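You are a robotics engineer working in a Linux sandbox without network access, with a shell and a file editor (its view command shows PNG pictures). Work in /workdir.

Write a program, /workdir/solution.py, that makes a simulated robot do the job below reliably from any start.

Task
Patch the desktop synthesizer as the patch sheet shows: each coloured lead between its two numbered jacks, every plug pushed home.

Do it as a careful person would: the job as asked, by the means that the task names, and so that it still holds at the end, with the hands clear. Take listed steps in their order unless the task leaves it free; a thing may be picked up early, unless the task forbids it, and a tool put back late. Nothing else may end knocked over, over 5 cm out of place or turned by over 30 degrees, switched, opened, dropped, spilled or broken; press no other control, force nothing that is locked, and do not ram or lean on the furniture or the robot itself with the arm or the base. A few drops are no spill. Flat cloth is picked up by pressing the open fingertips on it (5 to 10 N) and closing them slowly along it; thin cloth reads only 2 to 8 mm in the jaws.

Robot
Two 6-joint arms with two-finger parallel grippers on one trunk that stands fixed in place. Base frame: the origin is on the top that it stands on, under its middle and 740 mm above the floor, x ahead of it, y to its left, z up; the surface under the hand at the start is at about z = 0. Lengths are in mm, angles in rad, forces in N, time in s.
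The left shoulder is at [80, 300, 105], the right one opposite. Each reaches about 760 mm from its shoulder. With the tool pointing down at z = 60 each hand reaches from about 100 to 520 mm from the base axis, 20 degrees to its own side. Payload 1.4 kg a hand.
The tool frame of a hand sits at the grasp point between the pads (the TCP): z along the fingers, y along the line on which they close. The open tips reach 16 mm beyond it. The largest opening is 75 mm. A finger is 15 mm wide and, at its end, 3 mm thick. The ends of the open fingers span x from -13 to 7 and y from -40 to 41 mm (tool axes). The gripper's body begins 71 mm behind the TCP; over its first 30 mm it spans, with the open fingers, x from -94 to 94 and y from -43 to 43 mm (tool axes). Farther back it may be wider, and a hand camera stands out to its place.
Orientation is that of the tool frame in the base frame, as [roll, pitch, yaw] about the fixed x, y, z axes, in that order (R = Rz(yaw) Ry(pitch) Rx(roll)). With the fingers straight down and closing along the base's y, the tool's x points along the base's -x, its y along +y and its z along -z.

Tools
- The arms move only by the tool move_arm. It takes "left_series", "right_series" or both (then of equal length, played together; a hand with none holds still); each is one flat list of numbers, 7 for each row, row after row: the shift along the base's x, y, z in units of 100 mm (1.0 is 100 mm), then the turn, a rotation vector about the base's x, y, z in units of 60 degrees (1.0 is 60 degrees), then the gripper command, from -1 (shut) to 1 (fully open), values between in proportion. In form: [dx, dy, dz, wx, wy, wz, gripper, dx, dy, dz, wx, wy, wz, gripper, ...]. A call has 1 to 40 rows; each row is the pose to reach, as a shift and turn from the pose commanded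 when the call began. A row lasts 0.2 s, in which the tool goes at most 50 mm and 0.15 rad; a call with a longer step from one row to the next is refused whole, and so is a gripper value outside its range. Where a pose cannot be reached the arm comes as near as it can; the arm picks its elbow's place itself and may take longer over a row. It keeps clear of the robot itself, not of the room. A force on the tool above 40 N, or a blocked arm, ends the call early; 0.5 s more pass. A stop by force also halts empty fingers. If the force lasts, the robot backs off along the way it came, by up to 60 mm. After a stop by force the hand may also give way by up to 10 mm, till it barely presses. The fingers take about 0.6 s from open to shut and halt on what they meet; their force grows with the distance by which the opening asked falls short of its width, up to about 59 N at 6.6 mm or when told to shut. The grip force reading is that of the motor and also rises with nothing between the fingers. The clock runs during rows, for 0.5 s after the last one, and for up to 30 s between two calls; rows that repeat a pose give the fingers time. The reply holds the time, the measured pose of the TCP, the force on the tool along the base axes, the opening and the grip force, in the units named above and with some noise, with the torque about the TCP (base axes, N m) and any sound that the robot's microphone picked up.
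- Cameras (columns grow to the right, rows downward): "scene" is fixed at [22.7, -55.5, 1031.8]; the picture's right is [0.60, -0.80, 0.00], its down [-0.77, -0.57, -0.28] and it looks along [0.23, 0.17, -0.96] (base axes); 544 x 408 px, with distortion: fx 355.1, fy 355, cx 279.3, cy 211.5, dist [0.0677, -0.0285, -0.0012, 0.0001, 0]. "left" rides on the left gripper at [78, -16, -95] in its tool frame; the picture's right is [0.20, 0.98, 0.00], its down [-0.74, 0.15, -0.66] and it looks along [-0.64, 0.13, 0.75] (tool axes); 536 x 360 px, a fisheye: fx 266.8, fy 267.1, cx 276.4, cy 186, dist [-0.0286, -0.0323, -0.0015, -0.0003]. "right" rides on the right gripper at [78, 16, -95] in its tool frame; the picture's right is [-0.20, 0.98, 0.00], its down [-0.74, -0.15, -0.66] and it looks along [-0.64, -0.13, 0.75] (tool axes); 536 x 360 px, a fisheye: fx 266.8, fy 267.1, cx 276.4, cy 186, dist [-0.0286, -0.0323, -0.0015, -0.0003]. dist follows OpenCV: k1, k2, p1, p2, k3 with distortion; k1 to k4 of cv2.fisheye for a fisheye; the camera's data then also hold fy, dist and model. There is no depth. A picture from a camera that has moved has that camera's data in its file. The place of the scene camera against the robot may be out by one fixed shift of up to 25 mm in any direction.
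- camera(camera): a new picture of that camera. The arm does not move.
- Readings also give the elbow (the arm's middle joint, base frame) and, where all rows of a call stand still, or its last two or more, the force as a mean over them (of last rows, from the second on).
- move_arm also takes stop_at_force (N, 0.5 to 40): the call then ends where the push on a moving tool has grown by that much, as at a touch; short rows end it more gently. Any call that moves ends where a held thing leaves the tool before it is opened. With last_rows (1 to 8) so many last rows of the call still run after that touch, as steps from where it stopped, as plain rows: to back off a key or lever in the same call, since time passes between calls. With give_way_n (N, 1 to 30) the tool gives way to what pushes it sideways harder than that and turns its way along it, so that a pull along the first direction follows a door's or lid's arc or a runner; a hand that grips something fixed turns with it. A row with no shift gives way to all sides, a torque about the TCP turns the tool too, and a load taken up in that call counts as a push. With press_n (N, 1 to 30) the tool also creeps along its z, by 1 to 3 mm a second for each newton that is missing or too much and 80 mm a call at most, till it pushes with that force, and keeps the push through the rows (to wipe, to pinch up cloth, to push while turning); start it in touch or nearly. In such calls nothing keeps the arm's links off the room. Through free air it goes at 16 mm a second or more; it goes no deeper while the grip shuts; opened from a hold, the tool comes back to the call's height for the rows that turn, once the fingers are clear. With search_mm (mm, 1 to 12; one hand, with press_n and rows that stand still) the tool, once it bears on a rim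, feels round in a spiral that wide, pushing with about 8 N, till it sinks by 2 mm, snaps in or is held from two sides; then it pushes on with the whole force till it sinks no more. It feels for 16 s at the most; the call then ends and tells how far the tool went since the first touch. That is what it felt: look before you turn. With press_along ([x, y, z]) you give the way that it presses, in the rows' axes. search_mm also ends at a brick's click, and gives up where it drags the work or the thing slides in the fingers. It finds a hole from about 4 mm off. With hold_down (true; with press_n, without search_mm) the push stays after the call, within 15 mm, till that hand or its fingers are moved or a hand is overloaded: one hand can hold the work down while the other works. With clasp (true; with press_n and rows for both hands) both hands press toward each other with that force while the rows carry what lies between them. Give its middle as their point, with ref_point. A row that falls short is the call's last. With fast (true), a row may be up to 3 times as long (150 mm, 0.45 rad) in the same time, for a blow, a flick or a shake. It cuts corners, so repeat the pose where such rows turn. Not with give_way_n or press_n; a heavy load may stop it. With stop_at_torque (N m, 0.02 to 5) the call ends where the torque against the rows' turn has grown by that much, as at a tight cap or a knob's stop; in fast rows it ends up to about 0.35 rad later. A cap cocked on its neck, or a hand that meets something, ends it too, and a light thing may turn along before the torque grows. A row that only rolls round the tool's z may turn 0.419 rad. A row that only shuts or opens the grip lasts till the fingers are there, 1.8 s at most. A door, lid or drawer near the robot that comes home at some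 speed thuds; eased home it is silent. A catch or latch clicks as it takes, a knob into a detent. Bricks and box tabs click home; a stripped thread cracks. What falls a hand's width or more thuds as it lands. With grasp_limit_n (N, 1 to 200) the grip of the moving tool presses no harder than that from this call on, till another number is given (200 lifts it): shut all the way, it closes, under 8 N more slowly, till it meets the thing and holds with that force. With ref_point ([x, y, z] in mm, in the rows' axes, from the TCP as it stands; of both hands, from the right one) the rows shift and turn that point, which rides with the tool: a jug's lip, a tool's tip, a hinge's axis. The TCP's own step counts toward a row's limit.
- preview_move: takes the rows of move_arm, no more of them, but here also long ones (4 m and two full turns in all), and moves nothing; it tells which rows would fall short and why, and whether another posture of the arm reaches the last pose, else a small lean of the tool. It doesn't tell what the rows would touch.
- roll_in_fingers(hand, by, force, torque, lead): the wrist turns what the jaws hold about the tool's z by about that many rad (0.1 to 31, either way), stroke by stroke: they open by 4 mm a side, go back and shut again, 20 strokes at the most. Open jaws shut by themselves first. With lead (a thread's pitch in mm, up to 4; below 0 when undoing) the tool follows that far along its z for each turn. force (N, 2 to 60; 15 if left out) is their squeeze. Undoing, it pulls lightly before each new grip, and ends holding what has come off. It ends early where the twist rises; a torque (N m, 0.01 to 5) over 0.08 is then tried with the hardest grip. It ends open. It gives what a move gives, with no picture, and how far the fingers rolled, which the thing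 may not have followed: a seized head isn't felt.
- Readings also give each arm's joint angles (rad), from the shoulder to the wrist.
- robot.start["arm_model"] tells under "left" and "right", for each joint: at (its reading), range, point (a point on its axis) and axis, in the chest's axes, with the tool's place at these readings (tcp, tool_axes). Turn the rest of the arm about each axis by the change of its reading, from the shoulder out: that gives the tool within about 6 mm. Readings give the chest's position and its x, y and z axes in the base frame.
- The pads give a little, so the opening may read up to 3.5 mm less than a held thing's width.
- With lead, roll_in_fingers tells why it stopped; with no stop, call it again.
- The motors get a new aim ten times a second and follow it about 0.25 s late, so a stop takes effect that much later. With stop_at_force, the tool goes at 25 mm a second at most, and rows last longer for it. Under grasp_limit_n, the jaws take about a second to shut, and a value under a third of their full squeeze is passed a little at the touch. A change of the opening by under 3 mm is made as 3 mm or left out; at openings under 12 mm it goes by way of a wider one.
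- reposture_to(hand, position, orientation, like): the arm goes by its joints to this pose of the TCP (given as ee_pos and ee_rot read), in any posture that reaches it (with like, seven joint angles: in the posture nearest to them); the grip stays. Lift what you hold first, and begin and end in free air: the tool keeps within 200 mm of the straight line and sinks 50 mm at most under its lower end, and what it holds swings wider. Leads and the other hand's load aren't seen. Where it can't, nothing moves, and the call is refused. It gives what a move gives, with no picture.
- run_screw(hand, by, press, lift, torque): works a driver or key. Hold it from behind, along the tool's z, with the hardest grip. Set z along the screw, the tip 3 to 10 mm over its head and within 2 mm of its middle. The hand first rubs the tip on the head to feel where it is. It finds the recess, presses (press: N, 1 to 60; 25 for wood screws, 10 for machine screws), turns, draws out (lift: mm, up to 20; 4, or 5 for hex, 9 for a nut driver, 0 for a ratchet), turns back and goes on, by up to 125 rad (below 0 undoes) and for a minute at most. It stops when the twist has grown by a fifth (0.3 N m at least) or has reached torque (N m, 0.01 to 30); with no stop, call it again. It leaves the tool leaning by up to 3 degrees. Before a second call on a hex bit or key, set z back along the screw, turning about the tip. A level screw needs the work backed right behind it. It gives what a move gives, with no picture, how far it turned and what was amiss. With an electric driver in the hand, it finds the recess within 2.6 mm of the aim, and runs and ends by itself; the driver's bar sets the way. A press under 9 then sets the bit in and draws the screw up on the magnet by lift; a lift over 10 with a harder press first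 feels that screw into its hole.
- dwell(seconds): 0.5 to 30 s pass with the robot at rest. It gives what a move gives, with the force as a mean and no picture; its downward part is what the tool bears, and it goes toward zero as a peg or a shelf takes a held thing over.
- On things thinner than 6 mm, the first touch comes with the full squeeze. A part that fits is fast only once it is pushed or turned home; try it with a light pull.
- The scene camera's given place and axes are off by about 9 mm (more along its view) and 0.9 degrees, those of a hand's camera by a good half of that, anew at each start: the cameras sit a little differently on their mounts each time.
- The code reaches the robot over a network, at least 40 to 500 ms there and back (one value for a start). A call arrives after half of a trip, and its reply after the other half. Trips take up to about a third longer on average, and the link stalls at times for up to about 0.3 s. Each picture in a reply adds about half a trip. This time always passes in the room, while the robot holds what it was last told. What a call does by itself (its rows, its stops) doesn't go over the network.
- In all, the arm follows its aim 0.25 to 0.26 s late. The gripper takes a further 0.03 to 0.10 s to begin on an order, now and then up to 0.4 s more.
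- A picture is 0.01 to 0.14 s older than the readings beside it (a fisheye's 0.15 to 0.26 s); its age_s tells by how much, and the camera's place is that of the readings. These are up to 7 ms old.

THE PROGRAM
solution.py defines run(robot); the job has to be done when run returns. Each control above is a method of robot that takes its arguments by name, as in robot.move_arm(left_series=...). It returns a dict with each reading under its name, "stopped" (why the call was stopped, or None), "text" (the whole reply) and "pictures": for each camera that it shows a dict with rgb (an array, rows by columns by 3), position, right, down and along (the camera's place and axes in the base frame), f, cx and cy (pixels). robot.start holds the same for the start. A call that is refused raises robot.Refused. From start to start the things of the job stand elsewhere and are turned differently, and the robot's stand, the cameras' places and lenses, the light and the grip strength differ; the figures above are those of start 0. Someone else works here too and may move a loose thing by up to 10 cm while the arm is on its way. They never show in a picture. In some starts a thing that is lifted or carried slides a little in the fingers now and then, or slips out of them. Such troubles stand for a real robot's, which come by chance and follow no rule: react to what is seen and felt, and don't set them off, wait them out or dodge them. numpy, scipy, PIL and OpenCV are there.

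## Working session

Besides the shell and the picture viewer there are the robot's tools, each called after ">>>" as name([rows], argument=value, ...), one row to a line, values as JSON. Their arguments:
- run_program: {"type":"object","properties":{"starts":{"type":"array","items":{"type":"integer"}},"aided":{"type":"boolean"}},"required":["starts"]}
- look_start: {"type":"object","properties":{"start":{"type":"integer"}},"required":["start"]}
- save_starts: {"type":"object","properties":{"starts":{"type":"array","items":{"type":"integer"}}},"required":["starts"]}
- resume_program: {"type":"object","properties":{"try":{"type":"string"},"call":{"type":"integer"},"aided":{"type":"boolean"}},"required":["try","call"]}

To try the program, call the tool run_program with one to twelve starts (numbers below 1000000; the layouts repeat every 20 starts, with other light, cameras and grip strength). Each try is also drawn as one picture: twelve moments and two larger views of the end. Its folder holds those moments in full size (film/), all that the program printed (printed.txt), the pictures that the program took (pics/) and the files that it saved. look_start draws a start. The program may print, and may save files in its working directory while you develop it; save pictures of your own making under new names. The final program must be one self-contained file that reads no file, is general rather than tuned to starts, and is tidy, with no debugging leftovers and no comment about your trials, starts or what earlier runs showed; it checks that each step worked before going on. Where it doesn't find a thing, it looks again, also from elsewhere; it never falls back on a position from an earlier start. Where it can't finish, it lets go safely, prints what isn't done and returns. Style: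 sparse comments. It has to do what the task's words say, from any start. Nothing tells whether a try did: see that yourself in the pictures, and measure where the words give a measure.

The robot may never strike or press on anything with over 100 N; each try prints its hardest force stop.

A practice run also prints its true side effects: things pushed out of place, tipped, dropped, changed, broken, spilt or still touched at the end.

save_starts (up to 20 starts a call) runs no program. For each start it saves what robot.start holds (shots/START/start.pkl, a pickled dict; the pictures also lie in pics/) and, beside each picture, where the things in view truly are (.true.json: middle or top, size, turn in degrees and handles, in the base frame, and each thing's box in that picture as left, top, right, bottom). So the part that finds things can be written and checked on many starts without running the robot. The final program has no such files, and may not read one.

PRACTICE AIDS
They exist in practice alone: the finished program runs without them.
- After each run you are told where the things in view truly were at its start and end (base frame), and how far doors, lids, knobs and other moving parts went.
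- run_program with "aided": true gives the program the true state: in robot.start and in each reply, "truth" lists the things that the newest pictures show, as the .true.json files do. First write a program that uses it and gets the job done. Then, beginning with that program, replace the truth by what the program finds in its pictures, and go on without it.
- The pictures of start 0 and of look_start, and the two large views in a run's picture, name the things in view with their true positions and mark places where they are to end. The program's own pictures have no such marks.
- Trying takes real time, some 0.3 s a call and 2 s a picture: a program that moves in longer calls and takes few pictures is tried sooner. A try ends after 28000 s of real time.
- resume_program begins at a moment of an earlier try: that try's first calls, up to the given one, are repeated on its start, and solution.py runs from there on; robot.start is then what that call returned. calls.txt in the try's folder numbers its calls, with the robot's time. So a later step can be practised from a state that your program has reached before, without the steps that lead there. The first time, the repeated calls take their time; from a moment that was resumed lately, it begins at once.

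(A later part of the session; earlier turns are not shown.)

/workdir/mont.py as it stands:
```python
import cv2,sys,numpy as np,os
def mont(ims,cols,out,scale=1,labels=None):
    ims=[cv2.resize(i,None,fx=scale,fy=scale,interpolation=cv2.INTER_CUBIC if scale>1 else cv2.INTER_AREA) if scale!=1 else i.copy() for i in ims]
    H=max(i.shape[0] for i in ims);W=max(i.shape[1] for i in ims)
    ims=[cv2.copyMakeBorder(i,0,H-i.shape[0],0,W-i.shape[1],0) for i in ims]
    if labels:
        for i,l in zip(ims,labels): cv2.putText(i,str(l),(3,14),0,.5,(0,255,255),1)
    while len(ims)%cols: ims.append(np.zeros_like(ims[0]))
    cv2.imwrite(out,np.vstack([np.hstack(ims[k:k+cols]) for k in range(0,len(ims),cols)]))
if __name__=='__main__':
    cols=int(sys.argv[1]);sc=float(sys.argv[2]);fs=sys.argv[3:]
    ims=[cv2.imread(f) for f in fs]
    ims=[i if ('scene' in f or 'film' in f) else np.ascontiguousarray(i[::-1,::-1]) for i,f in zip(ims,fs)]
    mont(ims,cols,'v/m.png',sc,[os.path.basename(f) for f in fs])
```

>>> run_program(starts=[123,124,125,126,127,128,129,130,131,132,133,134], aided=false)

```text
start 123: the program ran to its end; ended at 1092 s after 754 calls; force stops 0; side effects: none; picture: runs/028_start123/film.png
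truly, at the start (base frame, mm): red patch lead middle [374.0, 365.0, 11.0]; red patch plug middle [210.0, 375.0, 15.0], turned 90.0 degrees; red patch plug middle [285.0, 349.0, 15.0], turned 90.0 degrees; yellow patch lead middle [374.0, 307.0, 11.0]; yellow patch plug middle [210.0, 317.0, 15.0], turned 90.0 degrees; yellow patch plug middle [285.0, 291.0, 15.0], turned 90.0 degrees; green patch lead middle [374.0, 249.0, 11.0]; green patch plug middle [210.0, 259.0, 15.0], turned 90.0 degrees; green patch plug middle [285.0, 233.0, 15.0], turned 90.0 degrees; blue patch lead middle [374.0, 191.0, 11.0]; blue patch plug middle [210.0, 201.0, 15.0], turned 90.0 degrees; blue patch plug middle [285.0, 175.0, 15.0], turned 90.0 degrees; orange patch lead middle [374.0, -295.0, 11.0]; orange patch plug middle [210.0, -285.0, 15.0], turned 90.0 degrees; orange patch plug middle [285.0, -311.0, 15.0], turned 90.0 degrees; purple patch lead middle [374.0, -365.0, 11.0]
truly, at the end (base frame, mm): red patch lead middle [321.0, 94.0, 168.0]; red patch plug middle [297.0, 57.0, 56.0], turned 61.0 degrees; red patch plug middle [297.0, 99.0, 56.0], turned 113.0 degrees; yellow patch lead middle [268.0, 110.0, 147.0]; yellow patch plug middle [243.0, 15.0, 56.0], turned 96.0 degrees; yellow patch plug middle [243.0, 99.0, 56.0], turned 97.0 degrees; green patch lead middle [301.0, 43.0, 140.0]; green patch plug middle [297.0, -69.0, 56.0], turned 100.0 degrees; green patch plug middle [243.0, 57.0, 56.0], turned 113.0 degrees; blue patch lead middle [280.0, 14.0, 133.0]; blue patch plug middle [243.0, -69.0, 56.0], turned 97.0 degrees; blue patch plug middle [243.0, -27.0, 56.0], turned 97.0 degrees; orange patch lead middle [335.0, -133.0, 141.0]; orange patch plug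 middle [243.0, -111.0, 56.0], turned 70.0 degrees; orange patch plug middle [297.0, -153.0, 56.0], turned -130.0 degrees; purple patch lead middle [298.0, -60.0, 155.0]

start 124: the program ran to its end; ended at 940 s after 746 calls; force stops 0; side effects: none; picture: runs/028_start124/film.png
truly, at the start (base frame, mm): red patch lead middle [424.0, 515.0, 11.0]; red patch plug middle [260.0, 525.0, 15.0], turned 90.0 degrees; red patch plug middle [335.0, 499.0, 15.0], turned 90.0 degrees; yellow patch lead middle [424.0, 457.0, 11.0]; yellow patch plug middle [260.0, 467.0, 15.0], turned 90.0 degrees; yellow patch plug middle [335.0, 441.0, 15.0], turned 90.0 degrees; green patch lead middle [424.0, 399.0, 11.0]; green patch plug middle [260.0, 409.0, 15.0], turned 90.0 degrees; green patch plug middle [335.0, 383.0, 15.0], turned 90.0 degrees; blue patch lead middle [424.0, 341.0, 11.0]; blue patch plug middle [260.0, 351.0, 15.0], turned 90.0 degrees; blue patch plug middle [335.0, 325.0, 15.0], turned 90.0 degrees; orange patch lead middle [424.0, -145.0, 11.0]; orange patch plug middle [260.0, -135.0, 15.0], turned 90.0 degrees; orange patch plug middle [335.0, -161.0, 15.0], turned 90.0 degrees; purple patch lead middle [424.0, -215.0, 11.0]
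truly, at the end (base frame, mm): red patch lead middle [382.0, 279.0, 141.0]; red patch plug middle [347.0, 207.0, 56.0], turned 57.0 degrees; red patch plug middle [347.0, 249.0, 56.0], turned 93.0 degrees; yellow patch lead middle [323.0, 259.0, 145.0]; yellow patch plug middle [293.0, 165.0, 56.0], turned 112.0 degrees; yellow patch plug middle [293.0, 249.0, 56.0], turned 96.0 degrees; green patch lead middle [354.0, 195.0, 131.0]; green patch plug middle [347.0, 81.0, 56.0], turned 97.0 degrees; green patch plug middle [293.0, 207.0, 56.0], turned 101.0 degrees; blue patch lead middle [341.0, 122.0, 147.0]; blue patch plug middle [293.0, 81.0, 56.0], turned 114.0 degrees; blue patch plug middle [293.0, 123.0, 56.0], turned 112.0 degrees; orange patch lead middle [385.0, 2.0, 144.0]; orange patch plug middle [293.0, 39.0, 56.0], turned 66.0 degrees; orange patch plug middle [347.0, -3.0, 56.0], turned 158.0 degrees; purple patch lead middle [354.0, 90.0, 149.0]

start 125: the program ran to its end; ended at 957 s after 756 calls; force stops 0; side effects: none; picture: runs/028_start125/film.png
truly, at the start (base frame, mm): red patch lead middle [424.0, 415.0, 11.0]; red patch plug middle [260.0, 425.0, 15.0], turned 90.0 degrees; red patch plug middle [335.0, 399.0, 15.0], turned 90.0 degrees; yellow patch lead middle [424.0, 357.0, 11.0]; yellow patch plug middle [260.0, 367.0, 15.0], turned 90.0 degrees; yellow patch plug middle [335.0, 341.0, 15.0], turned 90.0 degrees; green patch lead middle [424.0, 299.0, 11.0]; green patch plug middle [260.0, 309.0, 15.0], turned 90.0 degrees; green patch plug middle [335.0, 283.0, 15.0], turned 90.0 degrees; blue patch lead middle [424.0, 241.0, 11.0]; blue patch plug middle [260.0, 251.0, 15.0], turned 90.0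 degrees; blue patch plug middle [335.0, 225.0, 15.0], turned 90.0 degrees; orange patch lead middle [424.0, -245.0, 11.0]; orange patch plug middle [260.0, -235.0, 15.0], turned 90.0 degrees; orange patch plug middle [335.0, -261.0, 15.0], turned 90.0 degrees; purple patch lead middle [424.0, -315.0, 11.0]
truly, at the end (base frame, mm): red patch lead middle [380.0, 183.0, 138.0]; red patch plug middle [347.0, 107.0, 56.0], turned 61.0 degrees; red patch plug middle [347.0, 149.0, 56.0], turned 97.0 degrees; yellow patch lead middle [321.0, 161.0, 145.0]; yellow patch plug middle [293.0, 65.0, 56.0], turned 113.0 degrees; yellow patch plug middle [293.0, 149.0, 56.0], turned 97.0 degrees; green patch lead middle [353.0, 98.0, 128.0]; green patch plug middle [347.0, -19.0, 56.0], turned 124.0 degrees; green patch plug middle [293.0, 107.0, 56.0], turned 115.0 degrees; blue patch lead middle [340.0, 7.0, 155.0]; blue patch plug middle [293.0, -19.0, 56.0], turned 132.0 degrees; blue patch plug middle [293.0, 23.0, 56.0], turned 113.0 degrees; orange patch lead middle [387.0, -93.0, 142.0]; orange patch plug middle [293.0, -61.0, 56.0], turned 85.0 degrees; orange patch plug middle [347.0, -103.0, 56.0], turned 159.0 degrees; purple patch lead middle [358.0, -11.0, 148.0]

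start 126: the program ran to its end; ended at 1025 s after 770 calls; force stops 0; side effects: none; picture: runs/028_start126/film.png
truly, at the start (base frame, mm): red patch lead middle [374.0, 365.0, 11.0]; red patch plug middle [210.0, 375.0, 15.0], turned 90.0 degrees; red patch plug middle [285.0, 349.0, 15.0], turned 90.0 degrees; yellow patch lead middle [374.0, 307.0, 11.0]; yellow patch plug middle [210.0, 317.0, 15.0], turned 90.0 degrees; yellow patch plug middle [285.0, 291.0, 15.0], turned 90.0 degrees; green patch lead middle [374.0, 249.0, 11.0]; green patch plug middle [210.0, 259.0, 15.0], turned 90.0 degrees; green patch plug middle [285.0, 233.0, 15.0], turned 90.0 degrees; blue patch lead middle [374.0, 191.0, 11.0]; blue patch plug middle [210.0, 201.0, 15.0], turned 90.0 degrees; blue patch plug middle [285.0, 175.0, 15.0], turned 90.0 degrees; orange patch lead middle [374.0, -295.0, 11.0]; orange patch plug middle [210.0, -285.0, 15.0], turned 90.0 degrees; orange patch plug middle [285.0, -311.0, 15.0], turned 90.0 degrees; purple patch lead middle [374.0, -365.0, 11.0]
truly, at the end (base frame, mm): red patch lead middle [329.0, 126.0, 128.0]; red patch plug middle [297.0, 57.0, 56.0], turned 61.0 degrees; red patch plug middle [297.0, 99.0, 56.0], turned 96.0 degrees; yellow patch lead middle [291.0, 90.0, 125.0]; yellow patch plug middle [243.0, 99.0, 56.0], turned 96.0 degrees; yellow patch plug middle [243.0, 15.0, 56.0], turned 166.0 degrees; green patch lead middle [303.0, 43.0, 130.0]; green patch plug middle [297.0, -69.0, 56.0], turned 103.0 degrees; green patch plug middle [243.0, 57.0, 56.0], turned 113.0 degrees; blue patch lead middle [286.0, -23.0, 155.0]; blue patch plug middle [243.0, -69.0, 56.0], turned 115.0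 degrees; blue patch plug middle [243.0, -27.0, 56.0], turned 114.0 degrees; orange patch lead middle [336.0, -128.0, 139.0]; orange patch plug middle [243.0, -111.0, 56.0], turned 86.0 degrees; orange patch plug middle [297.0, -153.0, 56.0], turned -133.0 degrees; purple patch lead middle [299.0, -58.0, 155.0]

start 127: the program ran to its end; ended at 906 s after 729 calls; force stops 0; side effects: none; picture: runs/028_start127/film.png
truly, at the start (base frame, mm): red patch lead middle [424.0, 465.0, 11.0]; red patch plug middle [260.0, 475.0, 15.0], turned 90.0 degrees; red patch plug middle [335.0, 449.0, 15.0], turned 90.0 degrees; yellow patch lead middle [424.0, 407.0, 11.0]; yellow patch plug middle [260.0, 417.0, 15.0], turned 90.0 degrees; yellow patch plug middle [335.0, 391.0, 15.0], turned 90.0 degrees; green patch lead middle [424.0, 349.0, 11.0]; green patch plug middle [260.0, 359.0, 15.0], turned 90.0 degrees; green patch plug middle [335.0, 333.0, 15.0], turned 90.0 degrees; blue patch lead middle [424.0, 291.0, 11.0]; blue patch plug middle [260.0, 301.0, 15.0], turned 90.0 degrees; blue patch plug middle [335.0, 275.0, 15.0], turned 90.0 degrees; orange patch lead middle [424.0, -195.0, 11.0]; orange patch plug middle [260.0, -185.0, 15.0], turned 90.0 degrees; orange patch plug middle [335.0, -211.0, 15.0], turned 90.0 degrees; purple patch lead middle [424.0, -265.0, 11.0]
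truly, at the end (base frame, mm): red patch lead middle [382.0, 232.0, 138.0]; red patch plug middle [347.0, 157.0, 56.0], turned 59.0 degrees; red patch plug middle [347.0, 199.0, 56.0], turned 112.0 degrees; yellow patch lead middle [319.0, 210.0, 146.0]; yellow patch plug middle [293.0, 115.0, 57.0], turned 113.0 degrees; yellow patch plug middle [293.0, 199.0, 56.0], turned 96.0 degrees; green patch lead middle [354.0, 146.0, 129.0]; green patch plug middle [347.0, 31.0, 56.0], turned 99.0 degrees; green patch plug middle [293.0, 157.0, 56.0], turned 114.0 degrees; blue patch lead middle [326.0, 104.0, 138.0]; blue patch plug middle [293.0, 31.0, 56.0], turned 149.0 degrees; blue patch plug middle [293.0, 73.0, 56.0], turned 113.0 degrees; orange patch lead middle [384.0, -48.0, 147.0]; orange patch plug middle [293.0, -11.0, 56.0], turned 84.0 degrees; orange patch plug middle [347.0, -53.0, 56.0], turned 159.0 degrees; purple patch lead middle [354.0, 38.0, 151.0]

start 128: the program ran to its end; ended at 1136 s after 799 calls; force stops 0; side effects: none; picture: runs/028_start128/film.png
truly, at the start (base frame, mm): red patch lead middle [374.0, 415.0, 11.0]; red patch plug middle [210.0, 425.0, 15.0], turned 90.0 degrees; red patch plug middle [285.0, 399.0, 15.0], turned 90.0 degrees; yellow patch lead middle [374.0, 357.0, 11.0]; yellow patch plug middle [210.0, 367.0, 15.0], turned 90.0 degrees; yellow patch plug middle [285.0, 341.0, 15.0], turned 90.0 degrees; green patch lead middle [374.0, 299.0, 11.0]; green patch plug middle [210.0, 309.0, 15.0], turned 90.0 degrees; green patch plug middle [285.0, 283.0, 15.0], turned 90.0 degrees; blue patch lead middle [374.0, 241.0, 11.0]; blue patch plug middle [210.0, 251.0, 15.0], turned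 90.0 degrees; blue patch plug middle [285.0, 225.0, 15.0], turned 90.0 degrees; orange patch lead middle [374.0, -245.0, 11.0]; orange patch plug middle [210.0, -235.0, 15.0], turned 90.0 degrees; orange patch plug middle [285.0, -261.0, 15.0], turned 90.0 degrees; purple patch lead middle [374.0, -315.0, 11.0]
truly, at the end (base frame, mm): red patch lead middle [334.0, 149.0, 160.0]; red patch plug middle [297.0, 107.0, 56.0], turned 60.0 degrees; red patch plug middle [297.0, 149.0, 56.0], turned 112.0 degrees; yellow patch lead middle [273.0, 160.0, 143.0]; yellow patch plug middle [243.0, 65.0, 56.0], turned 115.0 degrees; yellow patch plug middle [243.0, 149.0, 56.0], turned 96.0 degrees; green patch lead middle [303.0, 97.0, 130.0]; green patch plug middle [297.0, -19.0, 56.0], turned 100.0 degrees; green patch plug middle [243.0, 107.0, 56.0], turned 96.0 degrees; blue patch lead middle [279.0, 69.0, 125.0]; blue patch plug middle [243.0, -19.0, 56.0], turned 115.0 degrees; blue patch plug middle [243.0, 23.0, 56.0], turned 114.0 degrees; orange patch lead middle [335.0, -86.0, 140.0]; orange patch plug middle [243.0, -61.0, 56.0], turned 68.0 degrees; orange patch plug middle [297.0, -103.0, 56.0], turned -112.0 degrees; purple patch lead middle [303.0, -10.0, 152.0]

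start 129: the program ran to its end; ended at 993 s after 764 calls; force stops 0; side effects: none; picture: runs/028_start129/film.png
truly, at the start (base frame, mm): red patch lead middle [374.0, 415.0, 11.0]; red patch plug middle [210.0, 425.0, 15.0], turned 90.0 degrees; red patch plug middle [285.0, 399.0, 15.0], turned 90.0 degrees; yellow patch lead middle [374.0, 357.0, 11.0]; yellow patch plug middle [210.0, 367.0, 15.0], turned 90.0 degrees; yellow patch plug middle [285.0, 341.0, 15.0], turned 90.0 degrees; green patch lead middle [374.0, 299.0, 11.0]; green patch plug middle [210.0, 309.0, 15.0], turned 90.0 degrees; green patch plug middle [285.0, 283.0, 15.0], turned 90.0 degrees; blue patch lead middle [374.0, 241.0, 11.0]; blue patch plug middle [210.0, 251.0, 15.0], turned 90.0 degrees; blue patch plug middle [285.0, 225.0, 15.0], turned 90.0 degrees; orange patch lead middle [374.0, -245.0, 11.0]; orange patch plug middle [210.0, -235.0, 15.0], turned 90.0 degrees; orange patch plug middle [285.0, -261.0, 15.0], turned 90.0 degrees; purple patch lead middle [374.0, -315.0, 11.0]
truly, at the end (base frame, mm): red patch lead middle [327.0, 134.0, 168.0]; red patch plug middle [297.0, 107.0, 56.0], turned 58.0 degrees; red patch plug middle [297.0, 149.0, 56.0], turned 112.0 degrees; yellow patch lead middle [272.0, 160.0, 144.0]; yellow patch plug middle [243.0, 65.0, 56.0], turned 114.0 degrees; yellow patch plug middle [243.0, 149.0, 56.0], turned 96.0 degrees; green patch lead middle [304.0, 91.0, 135.0]; green patch plug middle [297.0, -19.0, 56.0], turned 99.0 degrees; green patch plug middle [243.0, 107.0, 56.0], turned 96.0 degrees; blue patch lead middle [283.0, 62.0, 134.0]; blue patch plug middle [243.0, -19.0, 56.0], turned 121.0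 degrees; blue patch plug middle [243.0, 23.0, 57.0], turned 94.0 degrees; orange patch lead middle [335.0, -86.0, 142.0]; orange patch plug middle [243.0, -61.0, 56.0], turned 68.0 degrees; orange patch plug middle [297.0, -103.0, 56.0], turned -113.0 degrees; purple patch lead middle [297.0, -9.0, 155.0]

start 130: the program ran to its end; ended at 1073 s after 778 calls; force stops 1, the hardest at 40 N; side effects: none; picture: runs/028_start130/film.png
truly, at the start (base frame, mm): red patch lead middle [374.0, 315.0, 11.0]; red patch plug middle [210.0, 325.0, 15.0], turned 90.0 degrees; red patch plug middle [285.0, 299.0, 15.0], turned 90.0 degrees; yellow patch lead middle [374.0, 257.0, 11.0]; yellow patch plug middle [210.0, 267.0, 15.0], turned 90.0 degrees; yellow patch plug middle [285.0, 241.0, 15.0], turned 90.0 degrees; green patch lead middle [374.0, 199.0, 11.0]; green patch plug middle [210.0, 209.0, 15.0], turned 90.0 degrees; green patch plug middle [285.0, 183.0, 15.0], turned 90.0 degrees; blue patch lead middle [374.0, 141.0, 11.0]; blue patch plug middle [210.0, 151.0, 15.0], turned 90.0 degrees; blue patch plug middle [285.0, 125.0, 15.0], turned 90.0 degrees; orange patch lead middle [374.0, -345.0, 11.0]; orange patch plug middle [210.0, -335.0, 15.0], turned 90.0 degrees; orange patch plug middle [285.0, -361.0, 15.0], turned 90.0 degrees; purple patch lead middle [374.0, -415.0, 11.0]
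truly, at the end (base frame, mm): red patch lead middle [329.0, 42.0, 163.0]; red patch plug middle [297.0, 7.0, 56.0], turned 61.0 degrees; red patch plug middle [297.0, 49.0, 56.0], turned 97.0 degrees; yellow patch lead middle [269.0, 61.0, 145.0]; yellow patch plug middle [243.0, -35.0, 56.0], turned 117.0 degrees; yellow patch plug middle [243.0, 49.0, 56.0], turned 97.0 degrees; green patch lead middle [303.0, -7.0, 138.0]; green patch plug middle [297.0, -119.0, 56.0], turned 86.0 degrees; green patch plug middle [243.0, 7.0, 56.0], turned 114.0 degrees; blue patch lead middle [280.0, -35.0, 132.0]; blue patch plug middle [243.0, -119.0, 56.0], turned 116.0 degrees; blue patch plug middle [243.0, -77.0, 56.0], turned 115.0 degrees; orange patch lead middle [333.0, -199.0, 147.0]; orange patch plug middle [243.0, -161.0, 56.0], turned 85.0 degrees; orange patch plug middle [297.0, -203.0, 56.0], turned 149.0 degrees; purple patch lead middle [306.0, -111.0, 150.0]

start 131: the program ran to its end; ended at 915 s after 745 calls; force stops 1, the hardest at 40 N; side effects: none; picture: runs/028_start131/film.png
truly, at the start (base frame, mm): red patch lead middle [374.0, 365.0, 11.0]; red patch plug middle [210.0, 375.0, 15.0], turned 90.0 degrees; red patch plug middle [285.0, 349.0, 15.0], turned 90.0 degrees; yellow patch lead middle [374.0, 307.0, 11.0]; yellow patch plug middle [210.0, 317.0, 15.0], turned 90.0 degrees; yellow patch plug middle [285.0, 291.0, 15.0], turned 90.0 degrees; green patch lead middle [374.0, 249.0, 11.0]; green patch plug middle [210.0, 259.0, 15.0], turned 90.0 degrees; green patch plug middle [285.0, 233.0, 15.0], turned 90.0 degrees; blue patch lead middle [374.0, 191.0, 11.0]; blue patch plug middle [210.0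, 201.0, 15.0], turned 90.0 degrees; blue patch plug middle [285.0, 175.0, 15.0], turned 90.0 degrees; orange patch lead middle [374.0, -295.0, 11.0]; orange patch plug middle [210.0, -285.0, 15.0], turned 90.0 degrees; orange patch plug middle [285.0, -311.0, 15.0], turned 90.0 degrees; purple patch lead middle [374.0, -365.0, 11.0]
truly, at the end (base frame, mm): red patch lead middle [324.0, 89.0, 170.0]; red patch plug middle [297.0, 57.0, 56.0], turned 61.0 degrees; red patch plug middle [297.0, 99.0, 56.0], turned 114.0 degrees; yellow patch lead middle [270.0, 110.0, 146.0]; yellow patch plug middle [243.0, 15.0, 56.0], turned 98.0 degrees; yellow patch plug middle [243.0, 99.0, 56.0], turned 98.0 degrees; green patch lead middle [301.0, 43.0, 139.0]; green patch plug middle [297.0, -69.0, 56.0], turned 100.0 degrees; green patch plug middle [243.0, 57.0, 56.0], turned 115.0 degrees; blue patch lead middle [279.0, 15.0, 133.0]; blue patch plug middle [243.0, -69.0, 57.0], turned 121.0 degrees; blue patch plug middle [243.0, -27.0, 56.0], turned 114.0 degrees; orange patch lead middle [333.0, -137.0, 146.0]; orange patch plug middle [243.0, -111.0, 56.0], turned 69.0 degrees; orange patch plug middle [297.0, -153.0, 56.0], turned -132.0 degrees; purple patch lead middle [300.0, -59.0, 154.0]

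start 132: the program ran to its end; ended at 1210 s after 844 calls; force stops 1, the hardest at 40 N; side effects: none; picture: runs/028_start132/film.png
truly, at the start (base frame, mm): red patch lead middle [424.0, 365.0, 11.0]; red patch plug middle [260.0, 375.0, 15.0], turned 90.0 degrees; red patch plug middle [335.0, 349.0, 15.0], turned 90.0 degrees; yellow patch lead middle [424.0, 307.0, 11.0]; yellow patch plug middle [260.0, 317.0, 15.0], turned 90.0 degrees; yellow patch plug middle [335.0, 291.0, 15.0], turned 90.0 degrees; green patch lead middle [424.0, 249.0, 11.0]; green patch plug middle [260.0, 259.0, 15.0], turned 90.0 degrees; green patch plug middle [335.0, 233.0, 15.0], turned 90.0 degrees; blue patch lead middle [424.0, 191.0, 11.0]; blue patch plug middle [260.0, 201.0, 15.0], turned 90.0 degrees; blue patch plug middle [335.0, 175.0, 15.0], turned 90.0 degrees; orange patch lead middle [424.0, -295.0, 11.0]; orange patch plug middle [260.0, -285.0, 15.0], turned 90.0 degrees; orange patch plug middle [335.0, -311.0, 15.0], turned 90.0 degrees; purple patch lead middle [424.0, -365.0, 11.0]
truly, at the end (base frame, mm): red patch lead middle [389.0, 119.0, 137.0]; red patch plug middle [347.0, 57.0, 56.0], turned 61.0 degrees; red patch plug middle [347.0, 99.0, 56.0], turned 96.0 degrees; yellow patch lead middle [319.0, 109.0, 147.0]; yellow patch plug middle [293.0, 15.0, 56.0], turned 96.0 degrees; yellow patch plug middle [293.0, 99.0, 56.0], turned 96.0 degrees; green patch lead middle [356.0, 45.0, 123.0]; green patch plug middle [347.0, -69.0, 56.0], turned 143.0 degrees; green patch plug middle [293.0, 57.0, 56.0], turned 96.0 degrees; blue patch lead middle [328.0, 21.0, 120.0]; blue patch plug middle [293.0, -69.0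, 56.0], turned 95.0 degrees; blue patch plug middle [293.0, -27.0, 56.0], turned 97.0 degrees; orange patch lead middle [384.0, -132.0, 144.0]; orange patch plug middle [293.0, -111.0, 56.0], turned 69.0 degrees; orange patch plug middle [347.0, -153.0, 56.0], turned -130.0 degrees; purple patch lead middle [348.0, -58.0, 156.0]
Setback with the green lead at jack 5: the plug could not be brought to the jack

start 133: the program ran to its end; ended at 973 s after 758 calls; force stops 0; side effects: none; picture: runs/028_start133/film.png
truly, at the start (base frame, mm): red patch lead middle [374.0, 515.0, 11.0]; red patch plug middle [210.0, 525.0, 15.0], turned 90.0 degrees; red patch plug middle [285.0, 499.0, 15.0], turned 90.0 degrees; yellow patch lead middle [374.0, 457.0, 11.0]; yellow patch plug middle [210.0, 467.0, 15.0], turned 90.0 degrees; yellow patch plug middle [285.0, 441.0, 15.0], turned 90.0 degrees; green patch lead middle [374.0, 399.0, 11.0]; green patch plug middle [210.0, 409.0, 15.0], turned 90.0 degrees; green patch plug middle [285.0, 383.0, 15.0], turned 90.0 degrees; blue patch lead middle [374.0, 341.0, 11.0]; blue patch plug middle [210.0, 351.0, 15.0], turned 90.0 degrees; blue patch plug middle [285.0, 325.0, 15.0], turned 90.0 degrees; orange patch lead middle [370.0, -170.0, 11.0]; orange patch plug middle [206.0, -162.0, 15.0], turned 91.0 degrees; orange patch plug middle [281.0, -187.0, 15.0], turned 91.0 degrees; purple patch lead middle [371.0, -240.0, 11.0]
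truly, at the end (base frame, mm): red patch lead middle [332.0, 280.0, 139.0]; red patch plug middle [297.0, 207.0, 56.0], turned 59.0 degrees; red patch plug middle [297.0, 249.0, 56.0], turned 95.0 degrees; yellow patch lead middle [272.0, 258.0, 145.0]; yellow patch plug middle [243.0, 165.0, 56.0], turned 96.0 degrees; yellow patch plug middle [243.0, 249.0, 56.0], turned 95.0 degrees; green patch lead middle [304.0, 194.0, 130.0]; green patch plug middle [297.0, 81.0, 56.0], turned 79.0 degrees; green patch plug middle [243.0, 207.0, 56.0], turned 95.0 degrees; blue patch lead middle [288.0, 122.0, 146.0]; blue patch plug middle [243.0, 81.0, 56.0], turned 117.0 degrees; blue patch plug middle [243.0, 123.0, 56.0], turned 95.0 degrees; orange patch lead middle [335.0, 3.0, 145.0]; orange patch plug middle [243.0, 39.0, 56.0], turned 84.0 degrees; orange patch plug middle [297.0, -3.0, 56.0], turned 158.0 degrees; purple patch lead middle [303.0, 91.0, 150.0]

start 134: the program ran to its end; ended at 964 s after 761 calls; force stops 0; side effects: none; picture: runs/028_start134/film.png
truly, at the start (base frame, mm): red patch lead middle [363.0, 413.0, 11.0]; red patch plug middle [199.0, 425.0, 15.0], turned 89.0 degrees; red patch plug middle [274.0, 399.0, 15.0], turned 89.0 degrees; yellow patch lead middle [362.0, 356.0, 11.0]; yellow patch plug middle [198.0, 367.0, 15.0], turned 89.0 degrees; yellow patch plug middle [273.0, 341.0, 15.0], turned 89.0 degrees; green patch lead middle [362.0, 297.0, 11.0]; green patch plug middle [198.0, 309.0, 15.0], turned 89.0 degrees; green patch plug middle [273.0, 283.0, 15.0], turned 89.0 degrees; blue patch lead middle [361.0, 240.0, 11.0]; blue patch plug middle [197.0, 251.0, 15.0], turned 89.0 degrees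; blue patch plug middle [272.0, 225.0, 15.0], turned 89.0 degrees; orange patch lead middle [374.0, -245.0, 11.0]; orange patch plug middle [210.0, -235.0, 15.0], turned 90.0 degrees; orange patch plug middle [285.0, -261.0, 15.0], turned 90.0 degrees; purple patch lead middle [374.0, -315.0, 11.0]
truly, at the end (base frame, mm): red patch lead middle [332.0, 180.0, 139.0]; red patch plug middle [297.0, 107.0, 56.0], turned 60.0 degrees; red patch plug middle [297.0, 149.0, 56.0], turned 95.0 degrees; yellow patch lead middle [272.0, 160.0, 144.0]; yellow patch plug middle [243.0, 65.0, 56.0], turned 95.0 degrees; yellow patch plug middle [243.0, 149.0, 56.0], turned 96.0 degrees; green patch lead middle [305.0, 95.0, 130.0]; green patch plug middle [297.0, -19.0, 56.0], turned 96.0 degrees; green patch plug middle [243.0, 107.0, 56.0], turned 97.0 degrees; blue patch lead middle [289.0, 23.0, 148.0]; blue patch plug middle [243.0, -19.0, 56.0], turned 147.0 degrees; blue patch plug middle [243.0, 23.0, 56.0], turned 112.0 degrees; orange patch lead middle [336.0, -92.0, 144.0]; orange patch plug middle [243.0, -61.0, 56.0], turned 84.0 degrees; orange patch plug middle [297.0, -103.0, 56.0], turned 159.0 degrees; purple patch lead middle [307.0, -9.0, 149.0]
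```

```bash
cd /workdir; ls runs/028_start123 runs/028_start123/film; ls runs/028_start123/pics | tail -8; cat fk.py; for s in $(seq 123 134); do echo "$s: $(cat runs/028_start$s/printed.txt | grep -v preview | tr '\n' '|' | cut -c1-200)"; done; tail -3 runs/028_start123/calls.txt | cut -c1-250
```

```text
runs/028_start123:
calls.txt
film
film.png
pics
printed.txt
solution.py

runs/028_start123/film:
00_0s.png
01_50s.png
02_87s.png
03_132s.png
04_186s.png
05_257s.png
06_359s.png
07_494s.png
08_677s.png
09_797s.png
10_935s.png
11_1092s.png
794_left.json
794_left.png
797_left.json
797_left.png
803_right.json
803_right.png
806_right.json
806_right.png
# fk.py RUNDIR cols scale a-b,c : montage of a final build's own pictures
import sys,glob,cv2,numpy as np
from mont import mont
rd='runs/'+sys.argv[1]; F=sorted(glob.glob(rd+'/pics/*.png'),key=lambda f:int(f.split('/')[-1].split('_')[0]))[3:]
ims=[];lab=[]
for i in [j for t in sys.argv[4].split(',') for j in (range(int(t.split('-')[0]),int(t.split('-')[1])+1) if '-' in t else [int(t)])]:
    f=F[i-1] if i>0 else F[i]; im=cv2.imread(f)[::-1,::-1]; k=float(sys.argv[3])
    ims.append(cv2.resize(im,None,fx=k,fy=k,interpolation=cv2.INTER_AREA if k<1 else cv2.INTER_CUBIC)); lab.append(f'{i} '+f.split('/')[-1][:-4])
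mont(ims,int(sys.argv[2]),'v/m.png',1,lab)
123: 
124: 
125: 
126: 
127: 
128: 
129: 
130: 
131: 
132: Setback with the green lead at jack 5: the plug could not be brought to the jack|
133: 
134: 
752 1087.6 s move_arm
753 1089.9 s move_arm
754 1092.2 s move_arm
```

View /workdir/runs/028_start127/film.png

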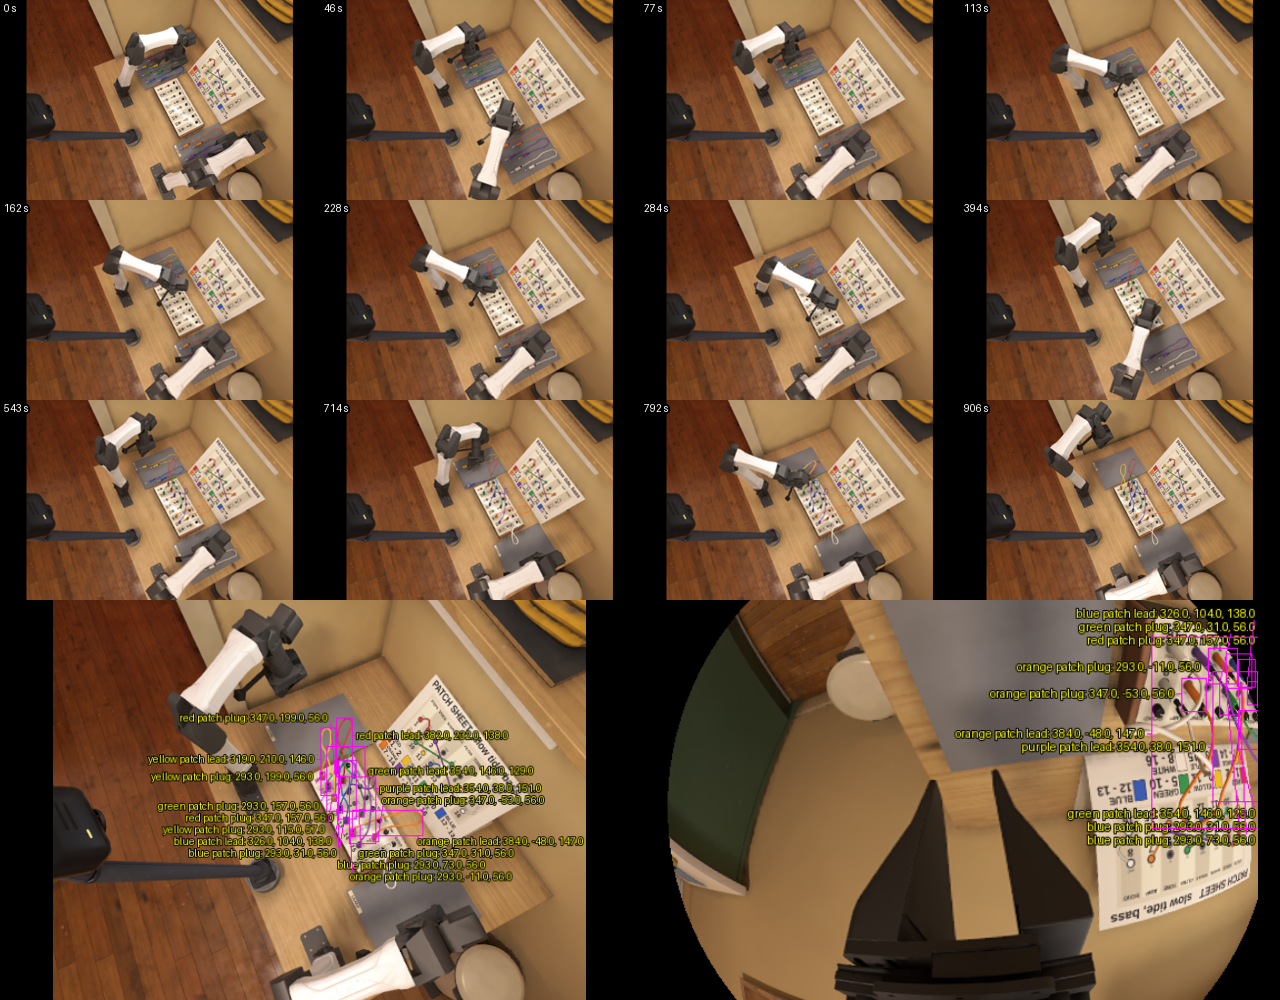

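```bash
cd /workdir; cat > ev.py <<'E'
# ev.py RUN index x0,y0,x1,y1 scale cols : one late picture of every start of a final run
import sys,glob,cv2
from mont import mont
ims=[];lab=[]; x0,y0,x1,y1=map(int,sys.argv[3].split(',')); k=float(sys.argv[4])
for rd in sorted(glob.glob(f'runs/{sys.argv[1]}_start*')):
    F=sorted(glob.glob(rd+'/pics/*.png'),key=lambda f:int(f.split('/')[-1].split('_')[0]))
    f=F[int(sys.argv[2])]; im=cv2.imread(f)[::-1,::-1][y0:y1,x0:x1]
    ims.append(cv2.resize(im,None,fx=k,fy=k,interpolation=cv2.INTER_CUBIC)); lab.append(rd[-3:]+' '+f.split('/')[-1][:-4])
mont(ims,int(sys.argv[5]),'v/m.png',1,lab)
E
python fk.py 028_start127 2 1.3 -- 2>/dev/null; python - <<'E'
import glob,cv2
from mont import mont
F=sorted(glob.glob('runs/028_start127/pics/*.png'),key=lambda f:int(f.split('/')[-1].split('_')[0]))[-4:]
mont([cv2.resize(cv2.imread(f)[::-1,::-1],None,fx=1.3,fy=1.3) for f in F],2,'v/m.png',1,[f.split('/')[-1] for f in F])
E
```

```text
(no output)
```

View /workdir/v/m.png

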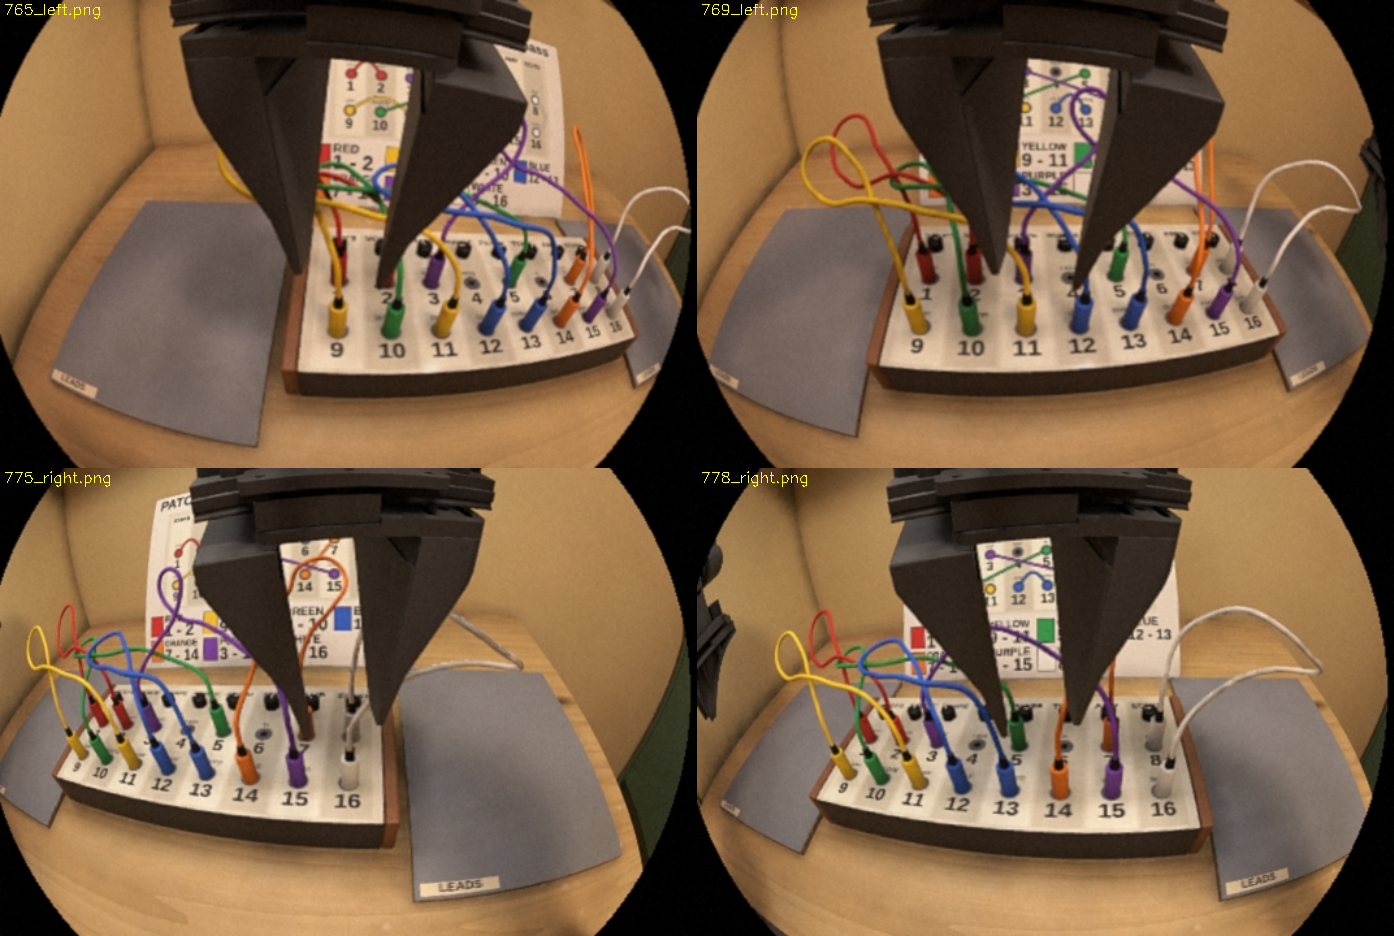

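```bash
cd /workdir; python ev.py 028 -1 225,165,405,280 2.6 3; cp v/m.png v/a.png; python ev.py 028 -4 240,170,420,285 2.6 3
```

```text
(no output)
```

View /workdir/v/a.png

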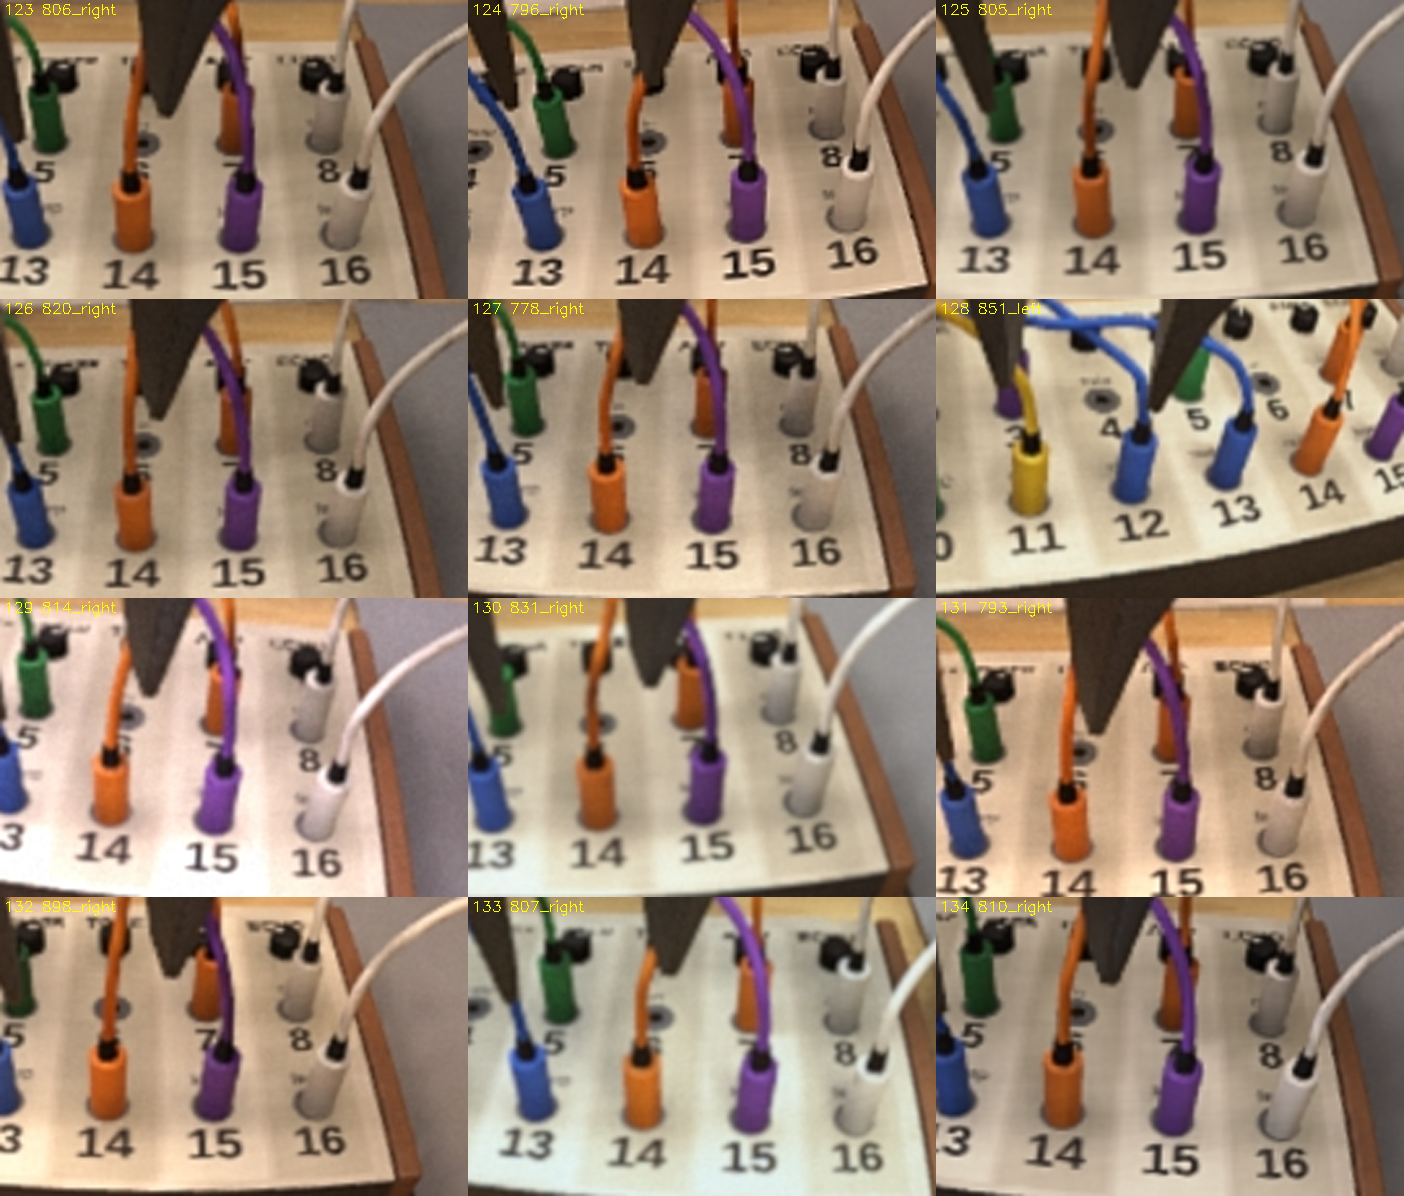

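View /workdir/v/m.png

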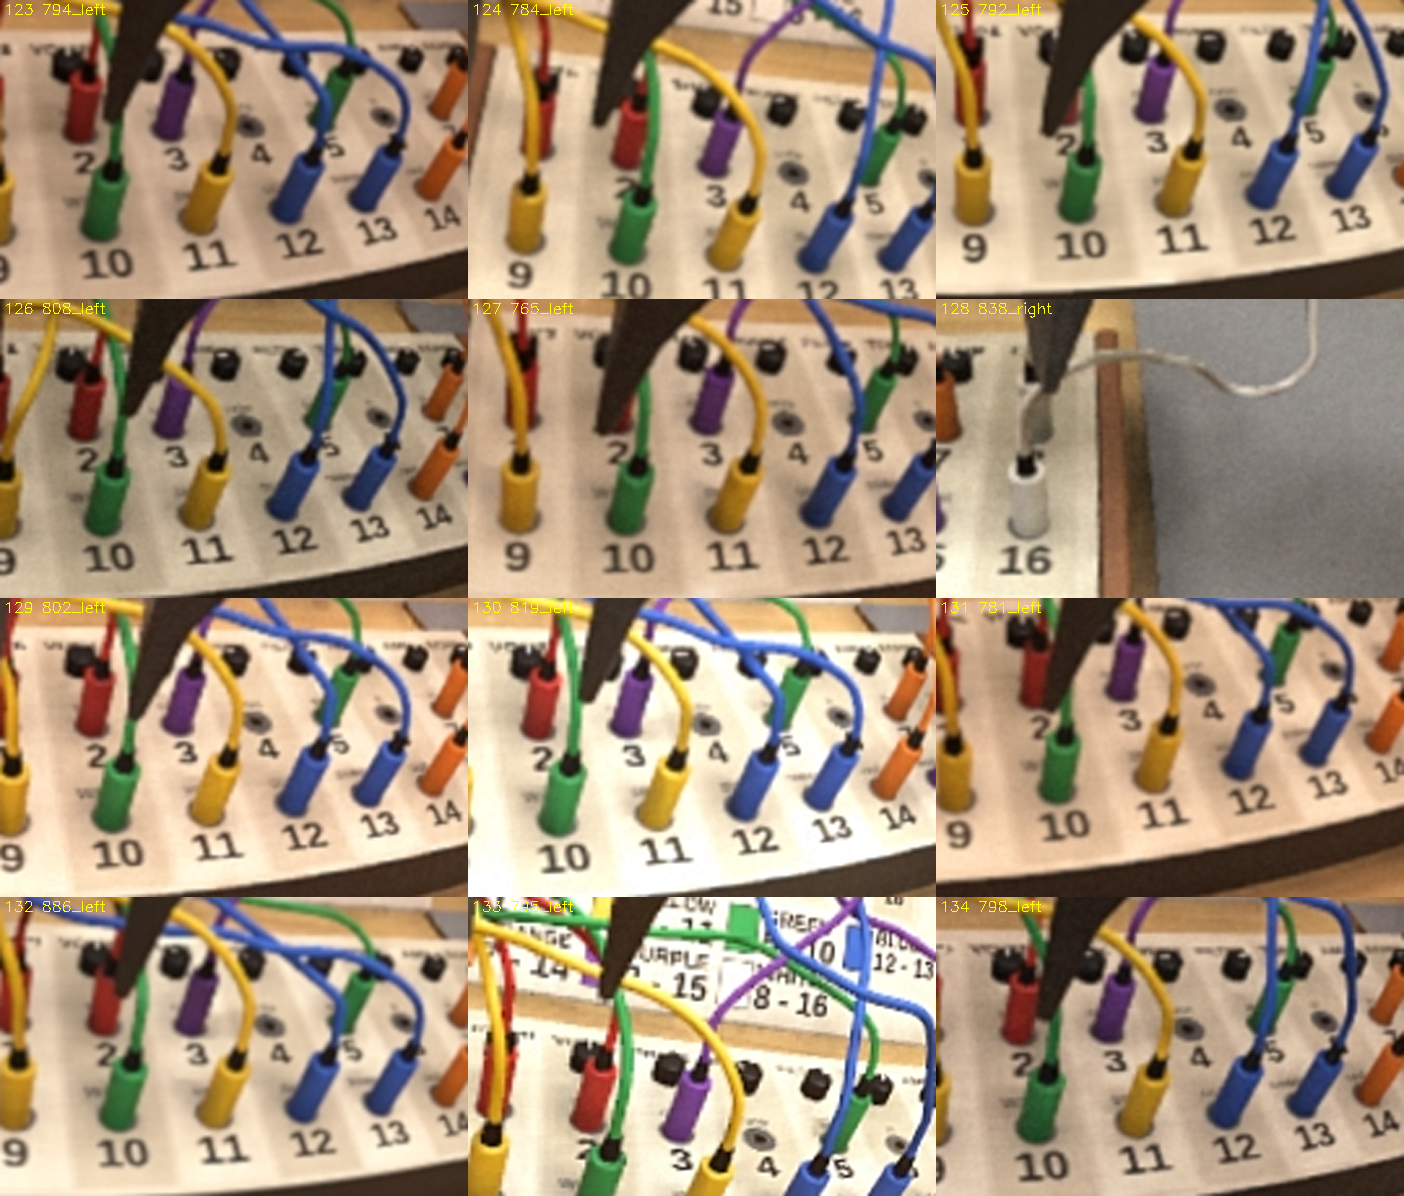

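```bash
cd /workdir; python - <<'E'
import glob,cv2
from mont import mont
def pics(s): return sorted(glob.glob(f'runs/028_start{s}/pics/*.png'),key=lambda f:int(f.split('/')[-1].split('_')[0]))
F=pics(128); print([f.split('/')[-1] for f in F[-14:]])
G=pics(132)
ims=[];lab=[]
for f,(x0,y0,x1,y1),k in [(F[-3],(225,165,405,280),2.6),(F[-2],(240,170,420,285),2.6),(F[-5],(190,150,370,265),2.6),(G[-4],(280,185,370,242),5.2),(G[-3],(205,180,295,237),5.2),(G[-1],(130,170,220,227),5.2)]:
    ims.append(cv2.resize(cv2.imread(f)[::-1,::-1][y0:y1,x0:x1],None,fx=k,fy=k,interpolation=cv2.INTER_CUBIC)); lab.append(f[14:17]+' '+f.split('/')[-1])
mont(ims,3,'v/m.png',1,lab)
E
```

```text
['788_left.png', '793_left.png', '796_left.png', '798_left.png', '805_left.png', '813_left.png', '816_left.png', '822_right.png', '825_right.png', '830_right.png', '838_right.png', '842_right.png', '848_left.png', '851_left.png']
```

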